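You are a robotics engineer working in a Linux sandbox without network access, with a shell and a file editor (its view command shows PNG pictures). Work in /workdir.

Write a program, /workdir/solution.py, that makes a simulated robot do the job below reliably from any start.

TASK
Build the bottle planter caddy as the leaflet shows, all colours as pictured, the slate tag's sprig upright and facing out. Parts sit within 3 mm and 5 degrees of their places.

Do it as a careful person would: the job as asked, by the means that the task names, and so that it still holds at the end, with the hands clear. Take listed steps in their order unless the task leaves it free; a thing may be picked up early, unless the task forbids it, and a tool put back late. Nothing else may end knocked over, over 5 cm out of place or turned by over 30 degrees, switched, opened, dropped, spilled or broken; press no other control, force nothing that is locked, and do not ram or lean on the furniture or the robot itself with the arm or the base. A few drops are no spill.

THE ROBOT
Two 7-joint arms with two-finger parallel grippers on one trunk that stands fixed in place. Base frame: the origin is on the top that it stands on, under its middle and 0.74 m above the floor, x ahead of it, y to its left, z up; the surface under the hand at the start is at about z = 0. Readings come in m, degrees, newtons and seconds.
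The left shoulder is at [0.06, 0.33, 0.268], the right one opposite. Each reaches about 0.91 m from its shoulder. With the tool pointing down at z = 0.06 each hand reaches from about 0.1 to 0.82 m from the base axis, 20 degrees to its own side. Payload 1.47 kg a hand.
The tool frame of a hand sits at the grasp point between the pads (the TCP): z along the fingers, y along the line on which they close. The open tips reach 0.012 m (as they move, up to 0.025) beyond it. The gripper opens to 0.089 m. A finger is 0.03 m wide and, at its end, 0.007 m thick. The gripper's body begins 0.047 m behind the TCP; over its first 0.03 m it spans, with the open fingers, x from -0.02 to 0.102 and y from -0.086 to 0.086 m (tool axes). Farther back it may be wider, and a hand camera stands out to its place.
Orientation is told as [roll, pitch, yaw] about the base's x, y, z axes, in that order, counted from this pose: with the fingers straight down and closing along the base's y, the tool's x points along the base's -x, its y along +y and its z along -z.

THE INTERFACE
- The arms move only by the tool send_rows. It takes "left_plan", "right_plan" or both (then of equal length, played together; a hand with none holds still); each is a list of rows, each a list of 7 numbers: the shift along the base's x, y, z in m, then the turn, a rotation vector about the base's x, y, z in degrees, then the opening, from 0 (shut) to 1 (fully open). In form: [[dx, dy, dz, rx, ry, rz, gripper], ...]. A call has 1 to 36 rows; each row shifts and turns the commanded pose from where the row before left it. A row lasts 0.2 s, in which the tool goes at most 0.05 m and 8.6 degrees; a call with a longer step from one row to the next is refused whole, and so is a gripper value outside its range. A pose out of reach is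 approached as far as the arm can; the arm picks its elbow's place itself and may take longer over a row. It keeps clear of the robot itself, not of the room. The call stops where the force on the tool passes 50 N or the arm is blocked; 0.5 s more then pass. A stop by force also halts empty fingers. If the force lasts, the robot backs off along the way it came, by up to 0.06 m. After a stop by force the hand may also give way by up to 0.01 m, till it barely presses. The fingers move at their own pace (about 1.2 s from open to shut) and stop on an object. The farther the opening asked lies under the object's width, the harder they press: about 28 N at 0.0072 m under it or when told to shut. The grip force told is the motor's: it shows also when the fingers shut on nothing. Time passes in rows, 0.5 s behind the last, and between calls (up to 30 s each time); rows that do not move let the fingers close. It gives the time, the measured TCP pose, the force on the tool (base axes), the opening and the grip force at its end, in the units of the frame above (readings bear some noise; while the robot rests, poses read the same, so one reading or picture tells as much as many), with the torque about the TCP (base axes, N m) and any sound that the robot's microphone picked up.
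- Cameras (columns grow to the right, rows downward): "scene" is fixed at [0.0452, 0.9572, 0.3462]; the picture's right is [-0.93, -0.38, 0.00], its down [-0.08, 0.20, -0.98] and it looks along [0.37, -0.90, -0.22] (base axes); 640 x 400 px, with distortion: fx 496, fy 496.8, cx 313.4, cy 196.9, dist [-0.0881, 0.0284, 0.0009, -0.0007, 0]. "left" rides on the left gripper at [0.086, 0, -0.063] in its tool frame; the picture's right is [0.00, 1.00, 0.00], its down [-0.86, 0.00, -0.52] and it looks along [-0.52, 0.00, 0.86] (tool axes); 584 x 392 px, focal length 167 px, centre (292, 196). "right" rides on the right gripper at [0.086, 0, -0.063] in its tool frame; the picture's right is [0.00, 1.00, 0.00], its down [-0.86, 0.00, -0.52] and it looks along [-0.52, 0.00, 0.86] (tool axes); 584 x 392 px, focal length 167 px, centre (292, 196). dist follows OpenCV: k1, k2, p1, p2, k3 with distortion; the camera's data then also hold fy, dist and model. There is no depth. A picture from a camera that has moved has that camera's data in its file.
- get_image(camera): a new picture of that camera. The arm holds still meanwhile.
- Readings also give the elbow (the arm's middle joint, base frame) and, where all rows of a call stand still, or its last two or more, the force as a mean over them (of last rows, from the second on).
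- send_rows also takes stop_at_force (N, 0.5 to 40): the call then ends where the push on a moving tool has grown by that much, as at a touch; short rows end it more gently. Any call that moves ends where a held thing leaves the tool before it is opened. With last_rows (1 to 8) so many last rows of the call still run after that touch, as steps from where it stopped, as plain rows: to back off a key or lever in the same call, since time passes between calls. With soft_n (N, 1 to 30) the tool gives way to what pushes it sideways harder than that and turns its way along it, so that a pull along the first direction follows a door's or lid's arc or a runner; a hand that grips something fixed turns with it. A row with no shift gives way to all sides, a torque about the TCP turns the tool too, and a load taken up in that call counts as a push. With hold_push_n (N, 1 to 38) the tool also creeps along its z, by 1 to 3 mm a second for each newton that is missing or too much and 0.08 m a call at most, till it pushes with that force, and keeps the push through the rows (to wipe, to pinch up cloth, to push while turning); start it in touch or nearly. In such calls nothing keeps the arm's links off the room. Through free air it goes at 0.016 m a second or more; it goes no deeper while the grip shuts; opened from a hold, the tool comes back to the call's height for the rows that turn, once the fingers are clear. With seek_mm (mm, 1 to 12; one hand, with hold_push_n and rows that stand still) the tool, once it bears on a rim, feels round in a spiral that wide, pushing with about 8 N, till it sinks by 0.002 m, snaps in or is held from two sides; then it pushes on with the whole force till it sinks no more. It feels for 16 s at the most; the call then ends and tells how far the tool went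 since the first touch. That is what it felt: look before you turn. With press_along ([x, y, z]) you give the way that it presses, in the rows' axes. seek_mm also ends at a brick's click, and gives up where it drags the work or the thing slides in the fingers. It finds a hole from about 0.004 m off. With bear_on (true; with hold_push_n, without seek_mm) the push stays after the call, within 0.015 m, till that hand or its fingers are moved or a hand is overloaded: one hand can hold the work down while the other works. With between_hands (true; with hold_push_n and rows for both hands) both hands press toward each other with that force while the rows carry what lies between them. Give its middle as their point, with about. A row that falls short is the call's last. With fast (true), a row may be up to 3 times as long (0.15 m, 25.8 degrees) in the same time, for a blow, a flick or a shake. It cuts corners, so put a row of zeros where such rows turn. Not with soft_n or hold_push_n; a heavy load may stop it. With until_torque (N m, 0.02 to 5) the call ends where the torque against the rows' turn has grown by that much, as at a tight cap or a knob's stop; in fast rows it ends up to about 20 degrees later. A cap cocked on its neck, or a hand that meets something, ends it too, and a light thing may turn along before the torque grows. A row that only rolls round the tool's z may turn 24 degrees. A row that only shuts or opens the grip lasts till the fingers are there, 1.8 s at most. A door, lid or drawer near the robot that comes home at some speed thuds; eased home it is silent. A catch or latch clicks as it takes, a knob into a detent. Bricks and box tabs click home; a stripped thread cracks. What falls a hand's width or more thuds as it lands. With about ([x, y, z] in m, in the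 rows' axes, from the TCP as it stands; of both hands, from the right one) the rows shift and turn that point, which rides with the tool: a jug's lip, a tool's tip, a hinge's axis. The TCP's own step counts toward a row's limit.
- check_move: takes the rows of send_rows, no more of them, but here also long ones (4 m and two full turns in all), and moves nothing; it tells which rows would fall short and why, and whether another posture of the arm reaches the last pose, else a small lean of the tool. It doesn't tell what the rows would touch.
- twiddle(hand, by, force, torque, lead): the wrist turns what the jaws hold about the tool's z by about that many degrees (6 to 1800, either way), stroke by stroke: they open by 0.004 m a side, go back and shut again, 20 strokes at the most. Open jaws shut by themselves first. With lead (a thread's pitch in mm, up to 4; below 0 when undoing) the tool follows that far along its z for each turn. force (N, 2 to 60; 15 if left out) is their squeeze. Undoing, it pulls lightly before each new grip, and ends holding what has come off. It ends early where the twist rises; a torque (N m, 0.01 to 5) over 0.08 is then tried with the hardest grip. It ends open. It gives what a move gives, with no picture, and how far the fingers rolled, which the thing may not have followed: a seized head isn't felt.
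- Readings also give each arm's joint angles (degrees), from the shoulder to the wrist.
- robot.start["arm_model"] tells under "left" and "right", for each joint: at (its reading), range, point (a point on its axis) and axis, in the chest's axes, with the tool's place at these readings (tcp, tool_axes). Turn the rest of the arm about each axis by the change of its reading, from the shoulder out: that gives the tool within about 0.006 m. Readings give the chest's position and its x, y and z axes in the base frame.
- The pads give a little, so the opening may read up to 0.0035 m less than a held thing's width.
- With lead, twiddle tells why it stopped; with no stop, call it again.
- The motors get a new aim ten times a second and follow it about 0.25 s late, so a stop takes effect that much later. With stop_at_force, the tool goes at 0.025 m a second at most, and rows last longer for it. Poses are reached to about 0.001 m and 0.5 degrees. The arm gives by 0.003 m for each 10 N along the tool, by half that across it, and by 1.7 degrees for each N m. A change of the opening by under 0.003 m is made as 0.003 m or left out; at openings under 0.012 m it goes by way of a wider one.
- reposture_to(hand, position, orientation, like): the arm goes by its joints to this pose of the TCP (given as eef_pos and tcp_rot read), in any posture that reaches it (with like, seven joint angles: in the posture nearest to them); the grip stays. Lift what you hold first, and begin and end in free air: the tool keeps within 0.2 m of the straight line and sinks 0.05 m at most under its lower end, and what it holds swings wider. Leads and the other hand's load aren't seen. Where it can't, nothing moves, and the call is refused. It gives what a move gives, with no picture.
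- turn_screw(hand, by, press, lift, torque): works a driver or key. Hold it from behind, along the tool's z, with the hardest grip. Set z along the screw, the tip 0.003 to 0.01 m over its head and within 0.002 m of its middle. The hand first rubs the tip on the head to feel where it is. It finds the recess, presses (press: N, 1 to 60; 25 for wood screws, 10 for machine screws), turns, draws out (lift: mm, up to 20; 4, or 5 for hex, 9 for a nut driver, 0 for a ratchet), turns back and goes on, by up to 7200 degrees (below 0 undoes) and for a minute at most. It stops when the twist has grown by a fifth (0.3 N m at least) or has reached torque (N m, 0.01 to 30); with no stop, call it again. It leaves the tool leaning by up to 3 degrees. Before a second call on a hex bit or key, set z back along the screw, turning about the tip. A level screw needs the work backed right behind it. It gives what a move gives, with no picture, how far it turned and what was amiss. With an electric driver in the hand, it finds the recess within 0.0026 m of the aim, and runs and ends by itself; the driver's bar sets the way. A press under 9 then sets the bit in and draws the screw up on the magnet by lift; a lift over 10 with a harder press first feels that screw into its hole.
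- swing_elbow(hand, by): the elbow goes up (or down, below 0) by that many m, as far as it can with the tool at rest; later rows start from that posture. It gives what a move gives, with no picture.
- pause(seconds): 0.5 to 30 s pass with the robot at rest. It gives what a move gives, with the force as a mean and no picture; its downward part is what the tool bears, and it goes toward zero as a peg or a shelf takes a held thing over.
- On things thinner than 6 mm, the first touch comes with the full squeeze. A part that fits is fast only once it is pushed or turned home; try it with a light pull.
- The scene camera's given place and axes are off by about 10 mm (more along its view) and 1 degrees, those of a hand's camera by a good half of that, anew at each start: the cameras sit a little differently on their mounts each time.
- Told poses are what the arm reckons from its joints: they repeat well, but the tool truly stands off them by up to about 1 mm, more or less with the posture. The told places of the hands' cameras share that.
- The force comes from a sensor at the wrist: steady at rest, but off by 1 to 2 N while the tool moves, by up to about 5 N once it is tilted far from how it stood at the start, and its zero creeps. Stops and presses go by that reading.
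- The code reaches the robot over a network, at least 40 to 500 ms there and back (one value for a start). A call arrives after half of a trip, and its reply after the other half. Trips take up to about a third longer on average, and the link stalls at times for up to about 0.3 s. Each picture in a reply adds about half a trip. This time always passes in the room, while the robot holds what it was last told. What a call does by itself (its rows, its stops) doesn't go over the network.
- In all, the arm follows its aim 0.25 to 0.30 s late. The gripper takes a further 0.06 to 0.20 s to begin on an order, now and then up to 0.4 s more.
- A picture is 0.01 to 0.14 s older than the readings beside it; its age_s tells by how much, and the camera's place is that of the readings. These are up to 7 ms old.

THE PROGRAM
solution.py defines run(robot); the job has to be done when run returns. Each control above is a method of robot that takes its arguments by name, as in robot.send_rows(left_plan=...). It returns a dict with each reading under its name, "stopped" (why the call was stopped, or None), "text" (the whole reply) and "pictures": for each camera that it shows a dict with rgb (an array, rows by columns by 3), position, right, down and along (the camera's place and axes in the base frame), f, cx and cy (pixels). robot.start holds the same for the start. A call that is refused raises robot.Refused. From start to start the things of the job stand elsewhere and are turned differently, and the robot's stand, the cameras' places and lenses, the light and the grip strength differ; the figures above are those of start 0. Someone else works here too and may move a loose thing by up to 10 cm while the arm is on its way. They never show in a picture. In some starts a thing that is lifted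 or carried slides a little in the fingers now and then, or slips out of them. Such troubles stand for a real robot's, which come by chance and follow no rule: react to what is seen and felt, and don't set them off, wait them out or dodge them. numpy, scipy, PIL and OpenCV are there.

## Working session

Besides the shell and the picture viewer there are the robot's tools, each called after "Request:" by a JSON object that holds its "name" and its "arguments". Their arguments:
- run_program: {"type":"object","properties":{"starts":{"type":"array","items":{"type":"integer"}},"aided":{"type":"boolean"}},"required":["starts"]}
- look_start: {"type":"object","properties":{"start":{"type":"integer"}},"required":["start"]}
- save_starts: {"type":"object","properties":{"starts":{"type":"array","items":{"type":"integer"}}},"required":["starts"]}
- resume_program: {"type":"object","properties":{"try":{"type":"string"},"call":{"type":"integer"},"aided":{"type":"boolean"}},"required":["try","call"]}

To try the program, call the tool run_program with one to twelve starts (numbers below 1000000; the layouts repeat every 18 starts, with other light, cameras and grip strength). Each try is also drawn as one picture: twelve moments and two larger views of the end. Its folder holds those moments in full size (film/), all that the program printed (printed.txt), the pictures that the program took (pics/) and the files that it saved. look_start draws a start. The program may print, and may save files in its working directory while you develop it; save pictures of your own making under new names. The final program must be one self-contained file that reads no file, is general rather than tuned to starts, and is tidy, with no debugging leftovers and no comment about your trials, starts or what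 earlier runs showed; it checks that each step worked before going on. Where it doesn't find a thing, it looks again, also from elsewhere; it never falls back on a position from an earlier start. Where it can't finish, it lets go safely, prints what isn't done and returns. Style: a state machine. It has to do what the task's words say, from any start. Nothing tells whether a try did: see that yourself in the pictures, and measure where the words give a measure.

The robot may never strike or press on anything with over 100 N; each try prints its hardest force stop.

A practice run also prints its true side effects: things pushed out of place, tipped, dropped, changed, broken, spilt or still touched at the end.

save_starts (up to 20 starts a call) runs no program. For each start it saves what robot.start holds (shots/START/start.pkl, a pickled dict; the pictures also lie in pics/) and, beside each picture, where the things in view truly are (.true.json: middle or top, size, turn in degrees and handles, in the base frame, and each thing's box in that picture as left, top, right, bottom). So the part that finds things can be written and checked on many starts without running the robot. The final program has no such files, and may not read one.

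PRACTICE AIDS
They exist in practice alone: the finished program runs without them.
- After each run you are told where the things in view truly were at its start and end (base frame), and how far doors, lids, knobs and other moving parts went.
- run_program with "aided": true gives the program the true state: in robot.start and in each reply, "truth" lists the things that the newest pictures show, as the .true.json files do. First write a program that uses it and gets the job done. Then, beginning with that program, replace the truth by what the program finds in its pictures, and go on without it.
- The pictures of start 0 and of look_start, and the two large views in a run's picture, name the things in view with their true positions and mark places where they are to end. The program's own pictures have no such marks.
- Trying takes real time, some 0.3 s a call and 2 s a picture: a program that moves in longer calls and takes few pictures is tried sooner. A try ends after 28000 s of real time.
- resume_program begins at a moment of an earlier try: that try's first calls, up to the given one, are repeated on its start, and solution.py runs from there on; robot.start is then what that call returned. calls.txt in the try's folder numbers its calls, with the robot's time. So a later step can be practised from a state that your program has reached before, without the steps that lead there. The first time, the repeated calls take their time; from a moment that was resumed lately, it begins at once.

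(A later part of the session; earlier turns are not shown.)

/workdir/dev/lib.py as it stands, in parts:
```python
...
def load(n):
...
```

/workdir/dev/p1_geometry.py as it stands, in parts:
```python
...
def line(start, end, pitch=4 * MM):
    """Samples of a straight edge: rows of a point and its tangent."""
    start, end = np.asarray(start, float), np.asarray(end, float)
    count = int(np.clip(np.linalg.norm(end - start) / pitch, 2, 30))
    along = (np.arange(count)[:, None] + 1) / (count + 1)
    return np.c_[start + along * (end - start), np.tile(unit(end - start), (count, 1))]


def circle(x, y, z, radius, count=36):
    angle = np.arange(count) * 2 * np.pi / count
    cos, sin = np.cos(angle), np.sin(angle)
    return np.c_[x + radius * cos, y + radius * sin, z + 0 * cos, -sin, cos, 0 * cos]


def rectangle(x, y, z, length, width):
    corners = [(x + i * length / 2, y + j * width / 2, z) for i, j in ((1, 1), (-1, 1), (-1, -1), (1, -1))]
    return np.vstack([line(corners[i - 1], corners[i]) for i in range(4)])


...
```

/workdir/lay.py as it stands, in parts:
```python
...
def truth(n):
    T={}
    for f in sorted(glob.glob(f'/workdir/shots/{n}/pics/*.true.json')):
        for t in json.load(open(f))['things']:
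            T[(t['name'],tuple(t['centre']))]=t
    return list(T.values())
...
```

```bash
cd /workdir; ls shots/0 shots/0/pics; python3 -c "
import json,glob
for f in sorted(glob.glob('shots/0/pics/*.true.json'))[:3]:
    print(f)
    d=json.load(open(f))
    for x in (d if isinstance(d,list) else d.get('things',d)): print(x)
" | cut -c1-260 | head -70
```

```text
shots/0:
pics
start.pkl

shots/0/pics:
000_left.json
000_left.png
000_left.true.json
000_right.json
000_right.png
000_right.true.json
000_scene.json
000_scene.png
000_scene.true.json
shots/0/pics/000_left.true.json
{'name': 'caddy base', 'centre': [0.314, 0.068, 0.017], 'size': [0.28, 0.104, 0.034], 'yaw': 83.0, 'tilt': 0, 'foot_top_z': [0.0, 0.034], 'box': [196, 59, 368, 147]}
{'name': 'green bottle cup', 'centre': [0.458, 0.424, 0.035], 'size': [0.054, 0.054, 0.07], 'yaw': -175.0, 'tilt': 0, 'foot_top_z': [0.0, 0.07], 'box': [421, 164, 472, 199]}
{'name': 'green bottle neck', 'centre': [0.528, 0.295, 0.04], 'size': [0.054, 0.054, 0.08], 'yaw': -98.0, 'tilt': 0, 'foot_top_z': [0.0, 0.08], 'box': [368, 196, 400, 228]}
{'name': 'green succulent', 'centre': [0.582, -0.26, 0.031], 'size': [0.051, 0.05, 0.062], 'yaw': -115.0, 'tilt': 0, 'foot_top_z': [0.0, 0.062], 'box': [144, 212, 174, 236]}
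{'name': 'amber bottle cup', 'centre': [0.463, 0.197, 0.035], 'size': [0.054, 0.054, 0.07], 'yaw': 173.0, 'tilt': 0, 'foot_top_z': [0.0, 0.07], 'box': [327, 167, 360, 202]}
{'name': 'amber bottle neck', 'centre': [0.211, 0.331, 0.04], 'size': [0.054, 0.054, 0.08], 'yaw': -123.0, 'tilt': 0, 'foot_top_z': [0.0, 0.08], 'box': [433, 0, 516, 49]}
{'name': 'purple succulent', 'centre': [0.198, -0.203, 0.031], 'size': [0.051, 0.05, 0.062], 'yaw': -116.0, 'tilt': 0, 'foot_top_z': [0.0, 0.062], 'box': [55, 0, 123, 41]}
{'name': 'blue bottle cup', 'centre': [0.122, 0.239, 0.035], 'size': [0.054, 0.054, 0.07], 'yaw': -94.0, 'tilt': 0, 'foot_top_z': [0.0, 0.07]}
{'name': 'blue bottle neck', 'centre': [0.344, 0.406, 0.04], 'size': [0.054, 0.054, 0.08], 'yaw': -176.0, 'tilt': 0, 'foot_top_z': [0.0, 0.08], 'box': [442, 110, 506, 146]}
{'name': 'yellow succulent', 'centre': [0.383, -0.163, 0.031], 'size': [0.051, 0.05, 0.062], 'yaw': -94.0, 'tilt': 0, 'foot_top_z': [0.0, 0.062], 'box': [148, 134, 185, 162]}
{'name': 'end board', 'centre': [0.365, -0.3, 0.115], 'size': [0.012, 0.044, 0.205], 'yaw': 0.0, 'tilt': 0, 'foot_top_z': [0.012, 0.217], 'box': [0, 134, 106, 166]}
{'name': 'end board', 'centre': [0.435, -0.3, 0.115], 'size': [0.012, 0.044, 0.205], 'yaw': 0.0, 'tilt': 0, 'foot_top_z': [0.012, 0.217], 'box': [0, 169, 125, 227]}
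{'name': 'handle bar', 'centre': [0.465, -0.032, 0.019], 'size': [0.28, 0.032, 0.014], 'yaw': -81.0, 'tilt': 0, 'foot_top_z': [0.012, 0.026], 'box': [179, 164, 302, 197]}
{'name': 'engraved slate tag', 'centre': [0.295, -0.3, 0.037], 'size': [0.06, 0.005, 0.05], 'yaw': -90.0, 'tilt': 0, 'foot_top_z': [0.012, 0.062], 'box': [25, 94, 87, 98]}
{'name': 'red lantern pane', 'centre': [0.442, -0.408, 0.071], 'size': [0.083, 0.004, 0.118], 'yaw': -90.0, 'tilt': 2, 'foot_top_z': [0.012, 0.13], 'box': [0, 173, 84, 201]}
{'name': 'green lantern pane', 'centre': [0.392, -0.408, 0.071], 'size': [0.083, 0.004, 0.118], 'yaw': -90.0, 'tilt': 2, 'foot_top_z': [0.012, 0.13], 'box': [0, 150, 68, 172]}
shots/0/pics/000_right.true.json
{'name': 'caddy base', 'centre': [0.314, 0.068, 0.017], 'size': [0.28, 0.104, 0.034], 'yaw': 83.0, 'tilt': 0, 'foot_top_z': [0.0, 0.034], 'box': [402, 8, 584, 127]}
{'name': 'green bottle cup', 'centre': [0.458, 0.424, 0.035], 'size': [0.054, 0.054, 0.07], 'yaw': -175.0, 'tilt': 0, 'foot_top_z': [0.0, 0.07]}
{'name': 'green bottle neck', 'centre': [0.528, 0.295, 0.04], 'size': [0.054, 0.054, 0.08], 'yaw': -98.0, 'tilt': 0, 'foot_top_z': [0.0, 0.08], 'box': [533, 191, 584, 226]}
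{'name': 'green succulent', 'centre': [0.582, -0.26, 0.031], 'size': [0.051, 0.05, 0.062], 'yaw': -115.0, 'tilt': 0, 'foot_top_z': [0.0, 0.062], 'box': [283, 205, 305, 232]}
{'name': 'amber bottle cup', 'centre': [0.463, 0.197, 0.035], 'size': [0.054, 0.054, 0.07], 'yaw': 173.0, 'tilt': 0, 'foot_top_z': [0.0, 0.07], 'box': [501, 154, 583, 195]}
{'name': 'amber bottle neck', 'centre': [0.211, 0.331, 0.04], 'size': [0.054, 0.054, 0.08], 'yaw': -123.0, 'tilt': 0, 'foot_top_z': [0.0, 0.08]}
{'name': 'purple succulent', 'centre': [0.198, -0.203, 0.031], 'size': [0.051, 0.05, 0.062], 'yaw': -116.0, 'tilt': 0, 'foot_top_z': [0.0, 0.062]}
{'name': 'blue bottle cup', 'centre': [0.122, 0.239, 0.035], 'size': [0.054, 0.054, 0.07], 'yaw': -94.0, 'tilt': 0, 'foot_top_z': [0.0, 0.07]}
{'name': 'blue bottle neck', 'centre': [0.344, 0.406, 0.04], 'size': [0.054, 0.054, 0.08], 'yaw': -176.0, 'tilt': 0, 'foot_top_z': [0.0, 0.08]}
{'name': 'yellow succulent', 'centre': [0.383, -0.163, 0.031], 'size': [0.051, 0.05, 0.062], 'yaw': -94.0, 'tilt': 0, 'foot_top_z': [0.0, 0.062], 'box': [338, 109, 372, 143]}
{'name': 'end board', 'centre': [0.365, -0.3, 0.115], 'size': [0.012, 0.044, 0.205], 'yaw': 0.0, 'tilt': 0, 'foot_top_z': [0.012, 0.217], 'box': [216, 109, 285, 149]}
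{'name': 'end board', 'centre': [0.435, -0.3, 0.115], 'size': [0.012, 0.044, 0.205], 'yaw': 0.0, 'tilt': 0, 'foot_top_z': [0.012, 0.217], 'box': [233, 152, 286, 226]}
{'name': 'handle bar', 'centre': [0.465, -0.032, 0.019], 'size': [0.28, 0.032, 0.014], 'yaw': -81.0, 'tilt': 0, 'foot_top_z': [0.012, 0.026], 'box': [337, 150, 493, 188]}
{'name': 'engraved slate tag', 'centre': [0.295, -0.3, 0.037], 'size': [0.06, 0.005, 0.05], 'yaw': -90.0, 'tilt': 0, 'foot_top_z': [0.012, 0.062], 'box': [241, 52, 289, 62]}
{'name': 'red lantern pane', 'centre': [0.442, -0.408, 0.071], 'size': [0.083, 0.004, 0.118], 'yaw': -90.0, 'tilt': 2, 'foot_top_z': [0.012, 0.13], 'box': [157, 157, 238, 186]}
{'name': 'green lantern pane', 'centre': [0.392, -0.408, 0.071], 'size': [0.083, 0.004, 0.118], 'yaw': -90.0, 'tilt': 2, 'foot_top_z': [0.012, 0.13], 'box': [139, 129, 220, 150]}
shots/0/pics/000_scene.true.json
{'name': 'caddy base', 'centre': [0.314, 0.068, 0.017], 'size': [0.28, 0.104, 0.034], 'yaw': 83.0, 'tilt': 0, 'foot_top_z': [0.0, 0.034], 'box': [296, 229, 404, 296]}
{'name': 'green bottle cup', 'centre': [0.458, 0.424, 0.035], 'size': [0.054, 0.054, 0.07], 'yaw': -175.0, 'tilt': 0, 'foot_top_z': [0.0, 0.07], 'box': [164, 278, 205, 338]}
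{'name': 'green bottle neck', 'centre': [0.528, 0.295, 0.04], 'size': [0.054, 0.054, 0.08], 'yaw': -98.0, 'tilt': 0, 'foot_top_z': [0.0, 0.08], 'box': [179, 241, 213, 290]}
{'name': 'green succulent', 'centre': [0.582, -0.26, 0.031], 'size': [0.051, 0.05, 0.062], 'yaw': -115.0, 'tilt': 0, 'foot_top_z': [0.0, 0.062], 'box': [295, 193, 308, 213]}
{'name': 'amber bottle cup', 'centre': [0.463, 0.197, 0.035], 'size': [0.054, 0.054, 0.07], 'yaw': 173.0, 'tilt': 0, 'foot_top_z': [0.0, 0.07], 'box': [242, 237, 272, 281]}
{'name': 'amber bottle neck', 'centre': [0.211, 0.331, 0.04], 'size': [0.054, 0.054, 0.08], 'yaw': -123.0, 'tilt': 0, 'foot_top_z': [0.0, 0.08], 'box': [350, 276, 390, 339]}
{'name': 'purple succulent', 'centre': [0.198, -0.203, 0.031], 'size': [0.051, 0.05, 0.062], 'yaw': -116.0, 'tilt': 0, 'foot_top_z': [0.0, 0.062], 'box': [425, 211, 446, 240]}
{'name': 'blue bottle cup', 'centre': [0.122, 0.239, 0.035], 'size': [0.054, 0.054, 0.07], 'yaw': -94.0, 'tilt': 0, 'foot_top_z': [0.0, 0.07], 'box': [422, 270, 447, 326]}
{'name': 'blue bottle neck', 'centre': [0.344, 0.406, 0.04], 'size': [0.054, 0.054, 0.08], 'yaw': -176.0, 'tilt': 0, 'foot_top_z': [0.0, 0.08], 'box': [240, 279, 280, 344]}
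{'name': 'yellow succulent', 'centre': [0.383, -0.163, 0.031], 'size': [0.051, 0.05, 0.062], 'yaw': -94.0, 'tilt': 0, 'foot_top_z': [0.0, 0.062], 'box': [347, 208, 368, 234]}
{'name': 'end board', 'centre': [0.365, -0.3, 0.115], 'size': [0.012, 0.044, 0.205], 'yaw': 0.0, 'tilt': 0, 'foot_top_z': [0.012, 0.217], 'box': [375, 139, 385, 212]}
{'name': 'end board', 'centre': [0.435, -0.3, 0.115], 'size': [0.012, 0.044, 0.205], 'yaw': 0.0, 'tilt': 0, 'foot_top_z': [0.012, 0.217], 'box': [349, 138, 361, 209]}
{'name': 'handle bar', 'centre': [0.465, -0.032, 0.019], 'size': [0.28, 0.032, 0.014], 'yaw': -81.0, 'tilt': 0, 'foot_top_z': [0.012, 0.026], 'box': [281, 217, 325, 259]}
{'name': 'engraved slate tag', 'centre': [0.295, -0.3, 0.037], 'size': [0.06, 0.005, 0.05], 'yaw': -90.0, 'tilt': 0, 'foot_top_z': [0.012, 0.062], 'box': [402, 198, 408, 215]}
{'name': 'red lantern pane', 'centre': [0.442, -0.408, 0.071], 'size': [0.083, 0.004, 0.118], 'yaw': -90.0, 'tilt': 2, 'foot_top_z': [0.012, 0.13], 'box': [359, 163, 368, 202]}
{'name': 'green lantern pane', 'centre': [0.392, -0.408, 0.071], 'size': [0.083, 0.004, 0.118], 'yaw': -90.0, 'tilt': 2, 'foot_top_z': [0.012, 0.13]}
```

Request:
{"name": "run_program", "arguments": {"starts": [15,16,17], "aided": true}}

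```text
start 15: the program ran to its end; ended at 93 s after 66 calls; force stops 0; side effects: none; picture: runs/010_start15/film.png
truly, at the start (base frame, m): caddy base middle [0.305, 0.107, 0.017], turned -84.0 degrees; green bottle cup middle [0.421, 0.323, 0.035], turned -55.0 degrees; green bottle neck middle [0.448, 0.489, 0.04], turned -34.0 degrees; green succulent middle [0.438, -0.094, 0.031], turned -153.0 degrees; amber bottle cup middle [0.347, 0.502, 0.035], turned -89.0 degrees; amber bottle neck middle [0.196, 0.416, 0.04], turned 17.0 degrees; purple succulent middle [0.161, 0.208, 0.031], turned 39.0 degrees; blue bottle cup middle [0.316, 0.31, 0.035], turned -71.0 degrees; blue bottle neck middle [0.178, 0.316, 0.04], turned 18.0 degrees; yellow succulent middle [0.528, -0.16, 0.031], turned -53.0 degrees; end board middle [0.258, -0.19, 0.115], turned -1.0 degrees; end board middle [0.328, -0.191, 0.115], turned -1.0 degrees; handle bar middle [0.432, 0.118, 0.019], turned 85.0 degrees; engraved slate tag middle [0.188, -0.188, 0.037], turned -91.0 degrees; red lantern pane middle [0.442, -0.308, 0.071], turned -90.0 degrees; green lantern pane middle [0.392, -0.308, 0.071], turned -90.0 degrees
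truly, at the end (base frame, m): caddy base middle [0.305, 0.107, 0.017], turned -84.0 degrees; green bottle cup middle [0.421, 0.323, 0.035], turned -55.0 degrees; green bottle neck middle [0.448, 0.489, 0.04], turned -34.0 degrees; green succulent middle [0.438, -0.094, 0.031], turned -153.0 degrees; amber bottle cup middle [0.347, 0.502, 0.035], turned -89.0 degrees; amber bottle neck middle [0.196, 0.416, 0.04], turned 17.0 degrees; purple succulent middle [0.161, 0.208, 0.031], turned 39.0 degrees; blue bottle cup middle [0.316, 0.31, 0.035], turned -71.0 degrees; blue bottle neck middle [0.178, 0.316, 0.04], turned 18.0 degrees; yellow succulent middle [0.528, -0.16, 0.031], turned -53.0 degrees; end board middle [0.258, -0.19, 0.115], turned -1.0 degrees; end board middle [0.328, -0.191, 0.115], turned -1.0 degrees; handle bar middle [0.432, 0.118, 0.019], turned 85.0 degrees; engraved slate tag middle [0.188, -0.188, 0.037], turned -91.0 degrees; grooved post middle [0.393, -0.72, 0.075], turned -90.0 degrees; lantern base middle [0.335, -0.57, 0.081], turned -90.0 degrees
truly, parts that move: door lever turns from 0 (shut) to 40 (open) degrees: -0 at the start, -0 to -0 on the way, -0 at the end
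real 51.18283295631409 sim 93.3

start 16: the program ran to its end; ended at 102 s after 67 calls; force stops 0; side effects: none; picture: runs/010_start16/film.png
truly, at the start (base frame, m): caddy base middle [0.201, 0.487, 0.017], turned -21.0 degrees; green bottle cup middle [0.063, 0.643, 0.035], turned -172.0 degrees; green bottle neck middle [0.549, 0.792, 0.04], turned 113.0 degrees; green succulent middle [0.401, 0.299, 0.031], turned -119.0 degrees; amber bottle cup middle [0.444, 0.715, 0.035], turned -89.0 degrees; amber bottle neck middle [0.275, 0.836, 0.04], turned -178.0 degrees; purple succulent middle [0.225, 0.299, 0.031], turned 24.0 degrees; blue bottle cup middle [0.212, 0.672, 0.035], turned 19.0 degrees; blue bottle neck middle [0.399, 0.899, 0.04], turned -158.0 degrees; yellow succulent middle [0.161, 0.144, 0.031], turned -32.0 degrees; end board middle [0.365, 0.2, 0.115], turned 0.0 degrees; end board middle [0.435, 0.2, 0.115], turned 0.0 degrees; handle bar middle [0.408, 0.511, 0.019], turned 89.0 degrees; engraved slate tag middle [0.295, 0.2, 0.037], turned -90.0 degrees; red lantern pane middle [0.442, 0.092, 0.071], turned -90.0 degrees; green lantern pane middle [0.392, 0.092, 0.071], turned -90.0 degrees
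truly, at the end (base frame, m): caddy base middle [0.201, 0.487, 0.017], turned -21.0 degrees; green bottle cup middle [0.063, 0.643, 0.035], turned -172.0 degrees; green bottle neck middle [0.549, 0.792, 0.04], turned 113.0 degrees; green succulent middle [0.401, 0.299, 0.031], turned -119.0 degrees; amber bottle cup middle [0.444, 0.715, 0.035], turned -89.0 degrees; amber bottle neck middle [0.275, 0.836, 0.04], turned -178.0 degrees; purple succulent middle [0.225, 0.299, 0.031], turned 24.0 degrees; blue bottle cup middle [0.212, 0.672, 0.035], turned 19.0 degrees; blue bottle neck middle [0.399, 0.899, 0.04], turned -158.0 degrees; yellow succulent middle [0.161, 0.144, 0.031], turned -32.0 degrees; end board middle [0.365, 0.2, 0.115], turned 0.0 degrees; end board middle [0.435, 0.2, 0.115], turned 0.0 degrees; handle bar middle [0.408, 0.511, 0.019], turned 89.0 degrees; engraved slate tag middle [0.295, 0.2, 0.037], turned -90.0 degrees
real 54.73797082901001 sim 102.2

start 17: the program ran to its end; ended at 108 s after 67 calls; force stops 0; side effects: none; picture: runs/010_start17/film.png
truly, at the start (base frame, m): caddy base middle [0.31, 0.21, 0.017], turned -90.0 degrees; green bottle cup middle [0.576, 0.578, 0.035], turned -122.0 degrees; green succulent middle [0.526, -0.087, 0.031], turned 142.0 degrees; amber bottle neck middle [0.402, 0.582, 0.04], turned 9.0 degrees; purple succulent middle [0.102, 0.169, 0.031], turned -159.0 degrees; blue bottle cup middle [0.279, 0.624, 0.035], turned -117.0 degrees; blue bottle neck middle [0.376, 0.402, 0.04], turned 104.0 degrees; yellow succulent middle [0.205, 0.089, 0.031], turned -146.0 degrees; end board middle [0.353, -0.089, 0.115], turned -2.0 degrees; end board middle [0.423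, -0.091, 0.115], turned -2.0 degrees; handle bar middle [0.449, 0.193, 0.019], turned 101.0 degrees; engraved slate tag middle [0.283, -0.086, 0.037], turned -92.0 degrees; bottle neck rack middle [0.365, 0.52, 0.017], turned -90.0 degrees; handle rest middle [0.457, 0.249, 0.006], turned -99.0 degrees; red lantern pane middle [0.442, -0.208, 0.071], turned -90.0 degrees; green lantern pane middle [0.392, -0.208, 0.071], turned -90.0 degrees
truly, at the end (base frame, m): caddy base middle [0.31, 0.21, 0.017], turned -90.0 degrees; green bottle cup middle [0.576, 0.578, 0.035], turned -122.0 degrees; green succulent middle [0.526, -0.087, 0.031], turned 142.0 degrees; amber bottle cup middle [0.119, 0.466, 0.035], turned 170.0 degrees; amber bottle neck middle [0.402, 0.582, 0.04], turned 9.0 degrees; purple succulent middle [0.102, 0.169, 0.031], turned -159.0 degrees; blue bottle neck middle [0.376, 0.402, 0.04], turned 104.0 degrees; yellow succulent middle [0.205, 0.089, 0.031], turned -146.0 degrees; end board middle [0.353, -0.089, 0.115], turned -2.0 degrees; end board middle [0.423, -0.091, 0.115], turned -2.0 degrees; handle bar middle [0.449, 0.193, 0.019], turned 101.0 degrees; engraved slate tag middle [0.283, -0.086, 0.037], turned -92.0 degrees; grooved post middle [0.393, -0.62, 0.075], turned -90.0 degrees; post rack middle [0.365, -0.62, 0.015], turned -90.0 degrees
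real 55.869837284088135 sim 108.0
```

```bash
cd /workdir/dev; cat > lay2.py <<'E'
from lib import *
S=330;ims=[];allT={}
for n in range(18):
    st,cams,V,T=load(n);allT[n]=T
    im=np.full((int(.9*S),int(1.8*S),3),255,np.uint8)
    f=lambda x,y:(int((1.05-y)*S),int((.8-x)*S))
    for y in(.33,-.33): cv2.circle(im,f(.06,y),int(.063*S),(0,0,0),1)
    cv2.circle(im,f(0,0),int(.03*S),(0,0,0),1)
    for t in T:
        c=np.array(t['centre']);s=t['size'];a=np.radians(t['yaw']);nm=t['name']
        col=(0,150,0) if 'green' in nm else (0,130,255) if 'amber' in nm else (255,0,0) if 'blue' in nm else (150,0,150) if 'purple' in nm else (0,200,200) if 'yellow' in nm else (60,60,60)
        if ('bottle' in nm and 'rack' not in nm) or 'succ' in nm:
            cv2.circle(im,f(*c[:2]),int(.027*S),col,-1 if 'succ' in nm else 1)
            if 'neck' in nm: cv2.circle(im,f(*c[:2]),3,col,1)
        else:
            R=np.array([[np.cos(a),-np.sin(a)],[np.sin(a),np.cos(a)]])
            P=[f(*(c[:2]+R@[i*s[0]/2,j*s[1]/2])) for i,j in((1,1),(1,-1),(-1,-1),(-1,1))]
            cv2.polylines(im,[np.array(P)],True,col,1)
            if 'base' in nm and 'caddy' in nm: cv2.line(im,f(*(c[:2]+R@[-.03,-.039])),f(*(c[:2]+R@[.03,-.039])),(0,0,255),2)
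    cv2.putText(im,str(n),(5,25),0,.8,(0,0,0),2);cv2.rectangle(im,(0,0),(im.shape[1]-1,im.shape[0]-1),(200,200,200));ims.append(im)
cv2.imwrite('../tmp/a.png',np.vstack([np.hstack(ims[i:i+3]) for i in range(0,18,3)]))
pickle.dump(allT,open('../tmp/truth.pkl','wb'))
print({t['name']:t['size'] for T in allT.values() for t in T})
E
python3 lay2.py
```

```text
{'caddy base': [0.28, 0.104, 0.034], 'green bottle cup': [0.054, 0.054, 0.07], 'green bottle neck': [0.054, 0.054, 0.08], 'green succulent': [0.051, 0.05, 0.062], 'amber bottle cup': [0.054, 0.054, 0.07], 'amber bottle neck': [0.054, 0.054, 0.08], 'purple succulent': [0.051, 0.05, 0.062], 'blue bottle cup': [0.054, 0.054, 0.07], 'blue bottle neck': [0.054, 0.054, 0.08], 'yellow succulent': [0.051, 0.05, 0.062], 'end board': [0.012, 0.044, 0.205], 'handle bar': [0.28, 0.032, 0.014], 'engraved slate tag': [0.06, 0.005, 0.05], 'grooved post': [0.02, 0.02, 0.126], 'post rack': [0.056, 0.216, 0.03], 'bottle neck rack': [0.06, 0.224, 0.034], 'planter leaflet': [0.42, 0.193, 0.265], 'handle rest': [0.168, 0.06, 0.012], 'amber lantern pane': [0.083, 0.004, 0.118], 'blue lantern pane': [0.083, 0.004, 0.118], 'end board rack': [0.08, 0.2, 0.03], 'red lantern pane': [0.083, 0.004, 0.118], 'green lantern pane': [0.083, 0.004, 0.118], 'lantern leaflet': [0.42, 0.193, 0.265], 'battery tea light': [0.038, 0.038, 0.037], 'lantern base': [0.124, 0.124, 0.162], 'frosted chimney': [0.054, 0.053, 0.08], 'brass lantern lid': [0.066, 0.066, 0.036], 'pane rack': [0.108, 0.196, 0.03]}
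```

View /workdir/tmp/a.png

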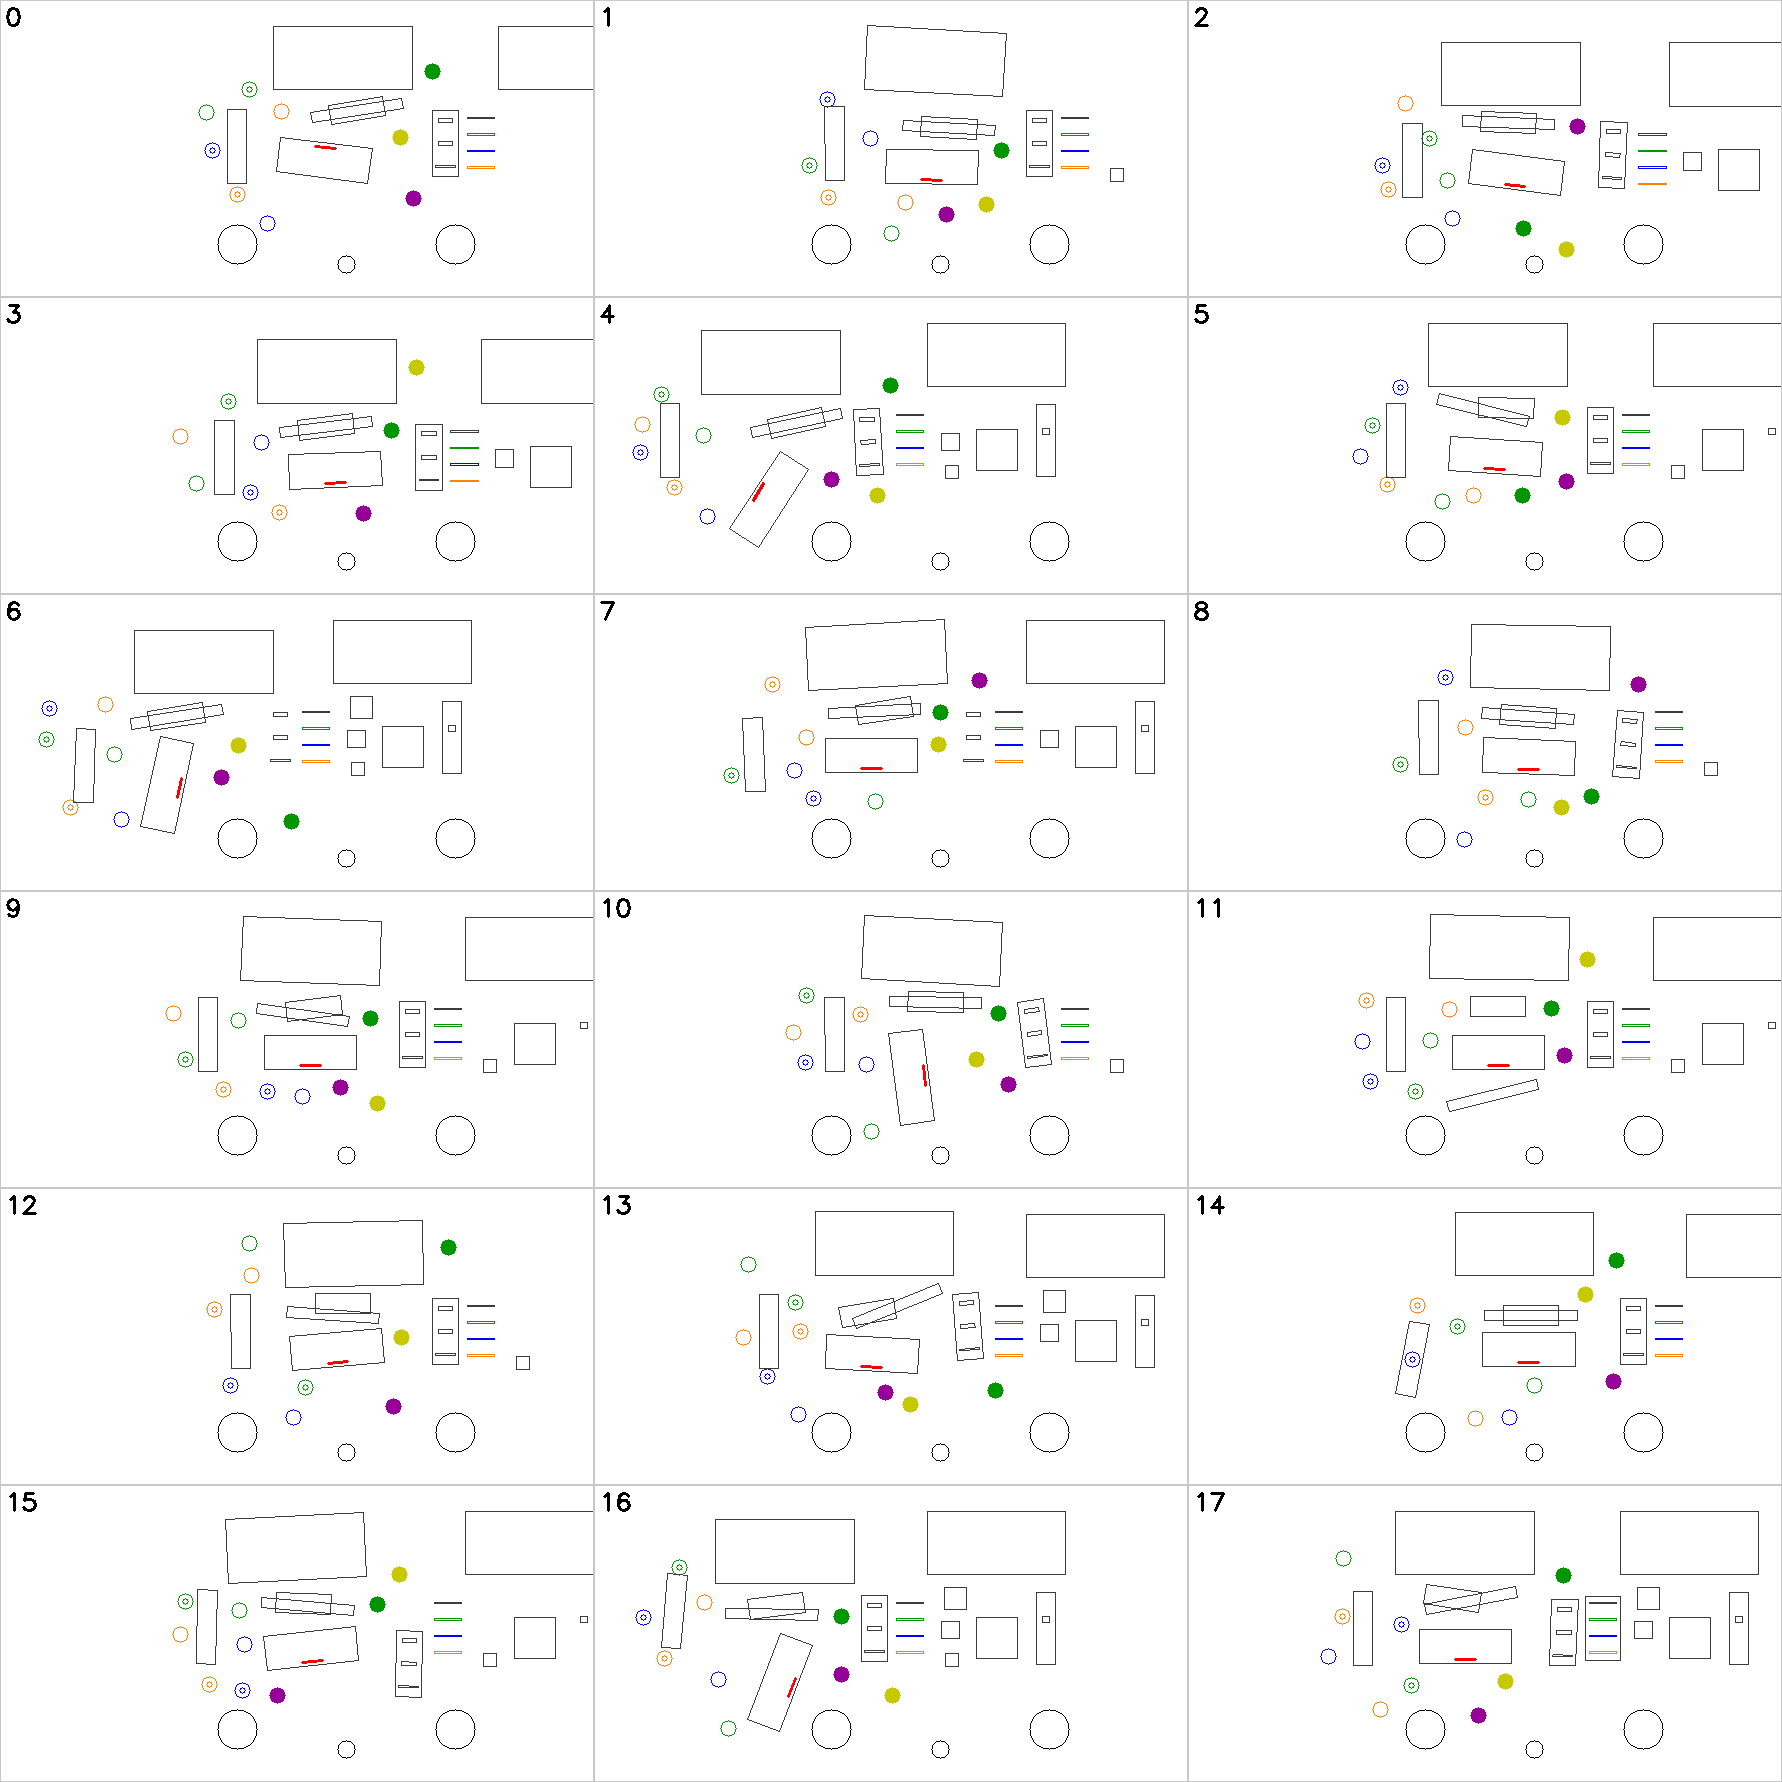

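```bash
cd /workdir/dev; cat showsurvey.py crops.py; ls ../runs/010_start16 ../runs/010_start16/film; python3 - <<'E'
import pickle
T=pickle.load(open('../tmp/truth.pkl','rb'))
for n in range(18):
    print(n,[(t['name'][:6],t['centre'],t['yaw'],t['tilt'],t['foot_top_z']) for t in T[n] if t['name'] in('handle bar','engraved slate tag')])
E
```

```text
import pickle,cv2,numpy as np,sys
st,L=pickle.load(open(sys.argv[1]+'/survey.pkl','rb'))
cols=int(sys.argv[2]);sc=float(sys.argv[3]);want=[int(a) for a in sys.argv[4:]]
ims=[]
for i,(h,p,l,t) in enumerate(L):
    if not want or i in want:
        im=cv2.resize(p['rgb'][::-1,::-1,::-1].copy(),None,fx=sc,fy=sc,interpolation=cv2.INTER_CUBIC if sc>1 else cv2.INTER_AREA)
        cv2.putText(im,f'{i} {h} {np.round(p["position"],2)}',(5,20),0,.5,(0,255,255),1);ims.append(im)
while len(ims)%cols: ims.append(ims[0]*0)
cv2.imwrite('tmp/a.png',np.vstack([np.hstack(ims[i:i+cols]) for i in range(0,len(ims),cols)]))
import sys; sys.path.insert(0,'/workdir/dev')
from ba import *
cal=pickle.load(open('/workdir/tmp/ba.pkl','rb'))
rows=[]
for n in map(int,sys.argv[2:]):
    st,L,T=load(n);Vs=[V(h,p) for h,p,l,_ in L]
    for v in Vs: v.T=v.told@nudge(cal[n,v.h])
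    for t in T:
        if any(k in t['name'] for k in sys.argv[1].split(',')):
            c=np.array(t['centre']);o=[]
            for v in sorted(Vs,key=lambda v:np.linalg.norm(v.T[:3,3]-c)):
                q=v.K@v.T[:3,:3].T@(c-v.T[:3,3]);u=q[:2]/q[2]
                if q[2]>0 and 20<u[0]<564 and 15<u[1]<240 and len(o)<9:
                    d=c-v.T[:3,3];d/=np.linalg.norm(d);r=np.cross(d,[0,0,1]);r/=np.linalg.norm(r);dn=np.cross(d,r);res=.0012;N=100
                    o.append(cv2.warpPerspective(v.rgb,v.plane(c-(r+dn)*res*N/2,r*res,dn*res),(N,N),flags=cv2.WARP_INVERSE_MAP|cv2.INTER_CUBIC))
            o+=[np.zeros((100,100,3),np.uint8)]*(9-len(o));rows.append(np.hstack(o))
if len(rows)%2: rows.append(rows[0]*0)
k=len(rows)//2
cv2.imwrite('/workdir/tmp/a.png',np.hstack([np.vstack(rows[:k]),np.vstack(rows[k:])])[...,::-1])
../runs/010_start16:
calls.txt
film
film.png
pics
printed.txt
solution.py
survey.pkl

../runs/010_start16/film:
00_0s.png
01_10s.png
02_26s.png
03_32s.png
04_43s.png
05_50s.png
06_62s.png
07_68s.png
08_80s.png
09_86s.png
10_99s.png
11_102s.png
0 [('handle', [0.465, -0.032, 0.019], -81.0, 0, [0.012, 0.026]), ('engrav', [0.295, -0.3, 0.037], -90.0, 0, [0.012, 0.062])]
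1 [('handle', [0.412, -0.026, 0.019], -93.0, 0, [0.012, 0.026]), ('engrav', [0.295, -0.3, 0.037], -90.0, 0, [0.012, 0.062])]
2 [('handle', [0.428, 0.079, 0.019], -92.0, 0, [0.012, 0.026]), ('engrav', [0.261, -0.235, 0.037], -92.0, 0, [0.012, 0.062])]
3 [('handle', [0.406, 0.062, 0.019], -83.0, 0, [0.012, 0.026]), ('engrav', [0.245, -0.25, 0.037], -90.0, 0, [0.012, 0.062])]
4 [('handle', [0.418, 0.436, 0.019], -78.0, 0, [0.012, 0.026]), ('engrav', [0.29, 0.216, 0.037], -87.0, 0, [0.012, 0.062])]
5 [('handle', [0.457, 0.156, 0.019], -104.0, 5, [0.0, 0.037]), ('engrav', [0.295, -0.2, 0.037], -90.0, 0, [0.012, 0.062])]
6 [('handle', [0.428, 0.515, 0.019], -81.0, 0, [0.012, 0.026]), ('engrav', [0.295, 0.2, 0.037], -90.0, 0, [0.012, 0.062])]
7 [('handle', [0.445, 0.2, 0.019], -87.0, 0, [0.012, 0.026]), ('engrav', [0.295, -0.1, 0.037], -90.0, 0, [0.012, 0.062])]
8 [('handle', [0.429, 0.019, 0.019], -94.0, 0, [0.012, 0.026]), ('engrav', [0.275, -0.279, 0.037], -94.0, 0, [0.012, 0.062])]
9 [('handle', [0.424, 0.132, 0.019], 82.0, 0, [0.012, 0.026]), ('engrav', [0.295, -0.2, 0.037], -90.0, 0, [0.012, 0.062])]
10 [('handle', [0.463, 0.015, 0.019], -91.0, 0, [0.012, 0.026]), ('engrav', [0.299, -0.294, 0.037], -83.0, 0, [0.012, 0.062])]
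11 [('handle', [0.18, 0.127, 0.007], 104.0, 0, [0.0, 0.014]), ('engrav', [0.295, -0.2, 0.037], -90.0, 0, [0.012, 0.062])]
12 [('handle', [0.415, 0.041, 0.018], -94.0, 25, [0.0, 0.035]), ('engrav', [0.295, -0.3, 0.037], -90.0, 0, [0.012, 0.062])]
13 [('handle', [0.442, 0.131, 0.018], -68.0, 5, [0.0, 0.037]), ('engrav', [0.311, -0.088, 0.037], -86.0, 0, [0.012, 0.062])]
14 [('handle', [0.413, 0.011, 0.019], -90.0, 0, [0.012, 0.026]), ('engrav', [0.295, -0.3, 0.037], -90.0, 0, [0.012, 0.062])]
15 [('handle', [0.432, 0.118, 0.019], 85.0, 0, [0.012, 0.026]), ('engrav', [0.188, -0.188, 0.037], -91.0, 0, [0.012, 0.062])]
16 [('handle', [0.408, 0.511, 0.019], 89.0, 0, [0.012, 0.026]), ('engrav', [0.295, 0.2, 0.037], -90.0, 0, [0.012, 0.062])]
17 [('handle', [0.449, 0.193, 0.019], 101.0, 0, [0.012, 0.026]), ('engrav', [0.283, -0.086, 0.037], -92.0, 0, [0.012, 0.062])]
```

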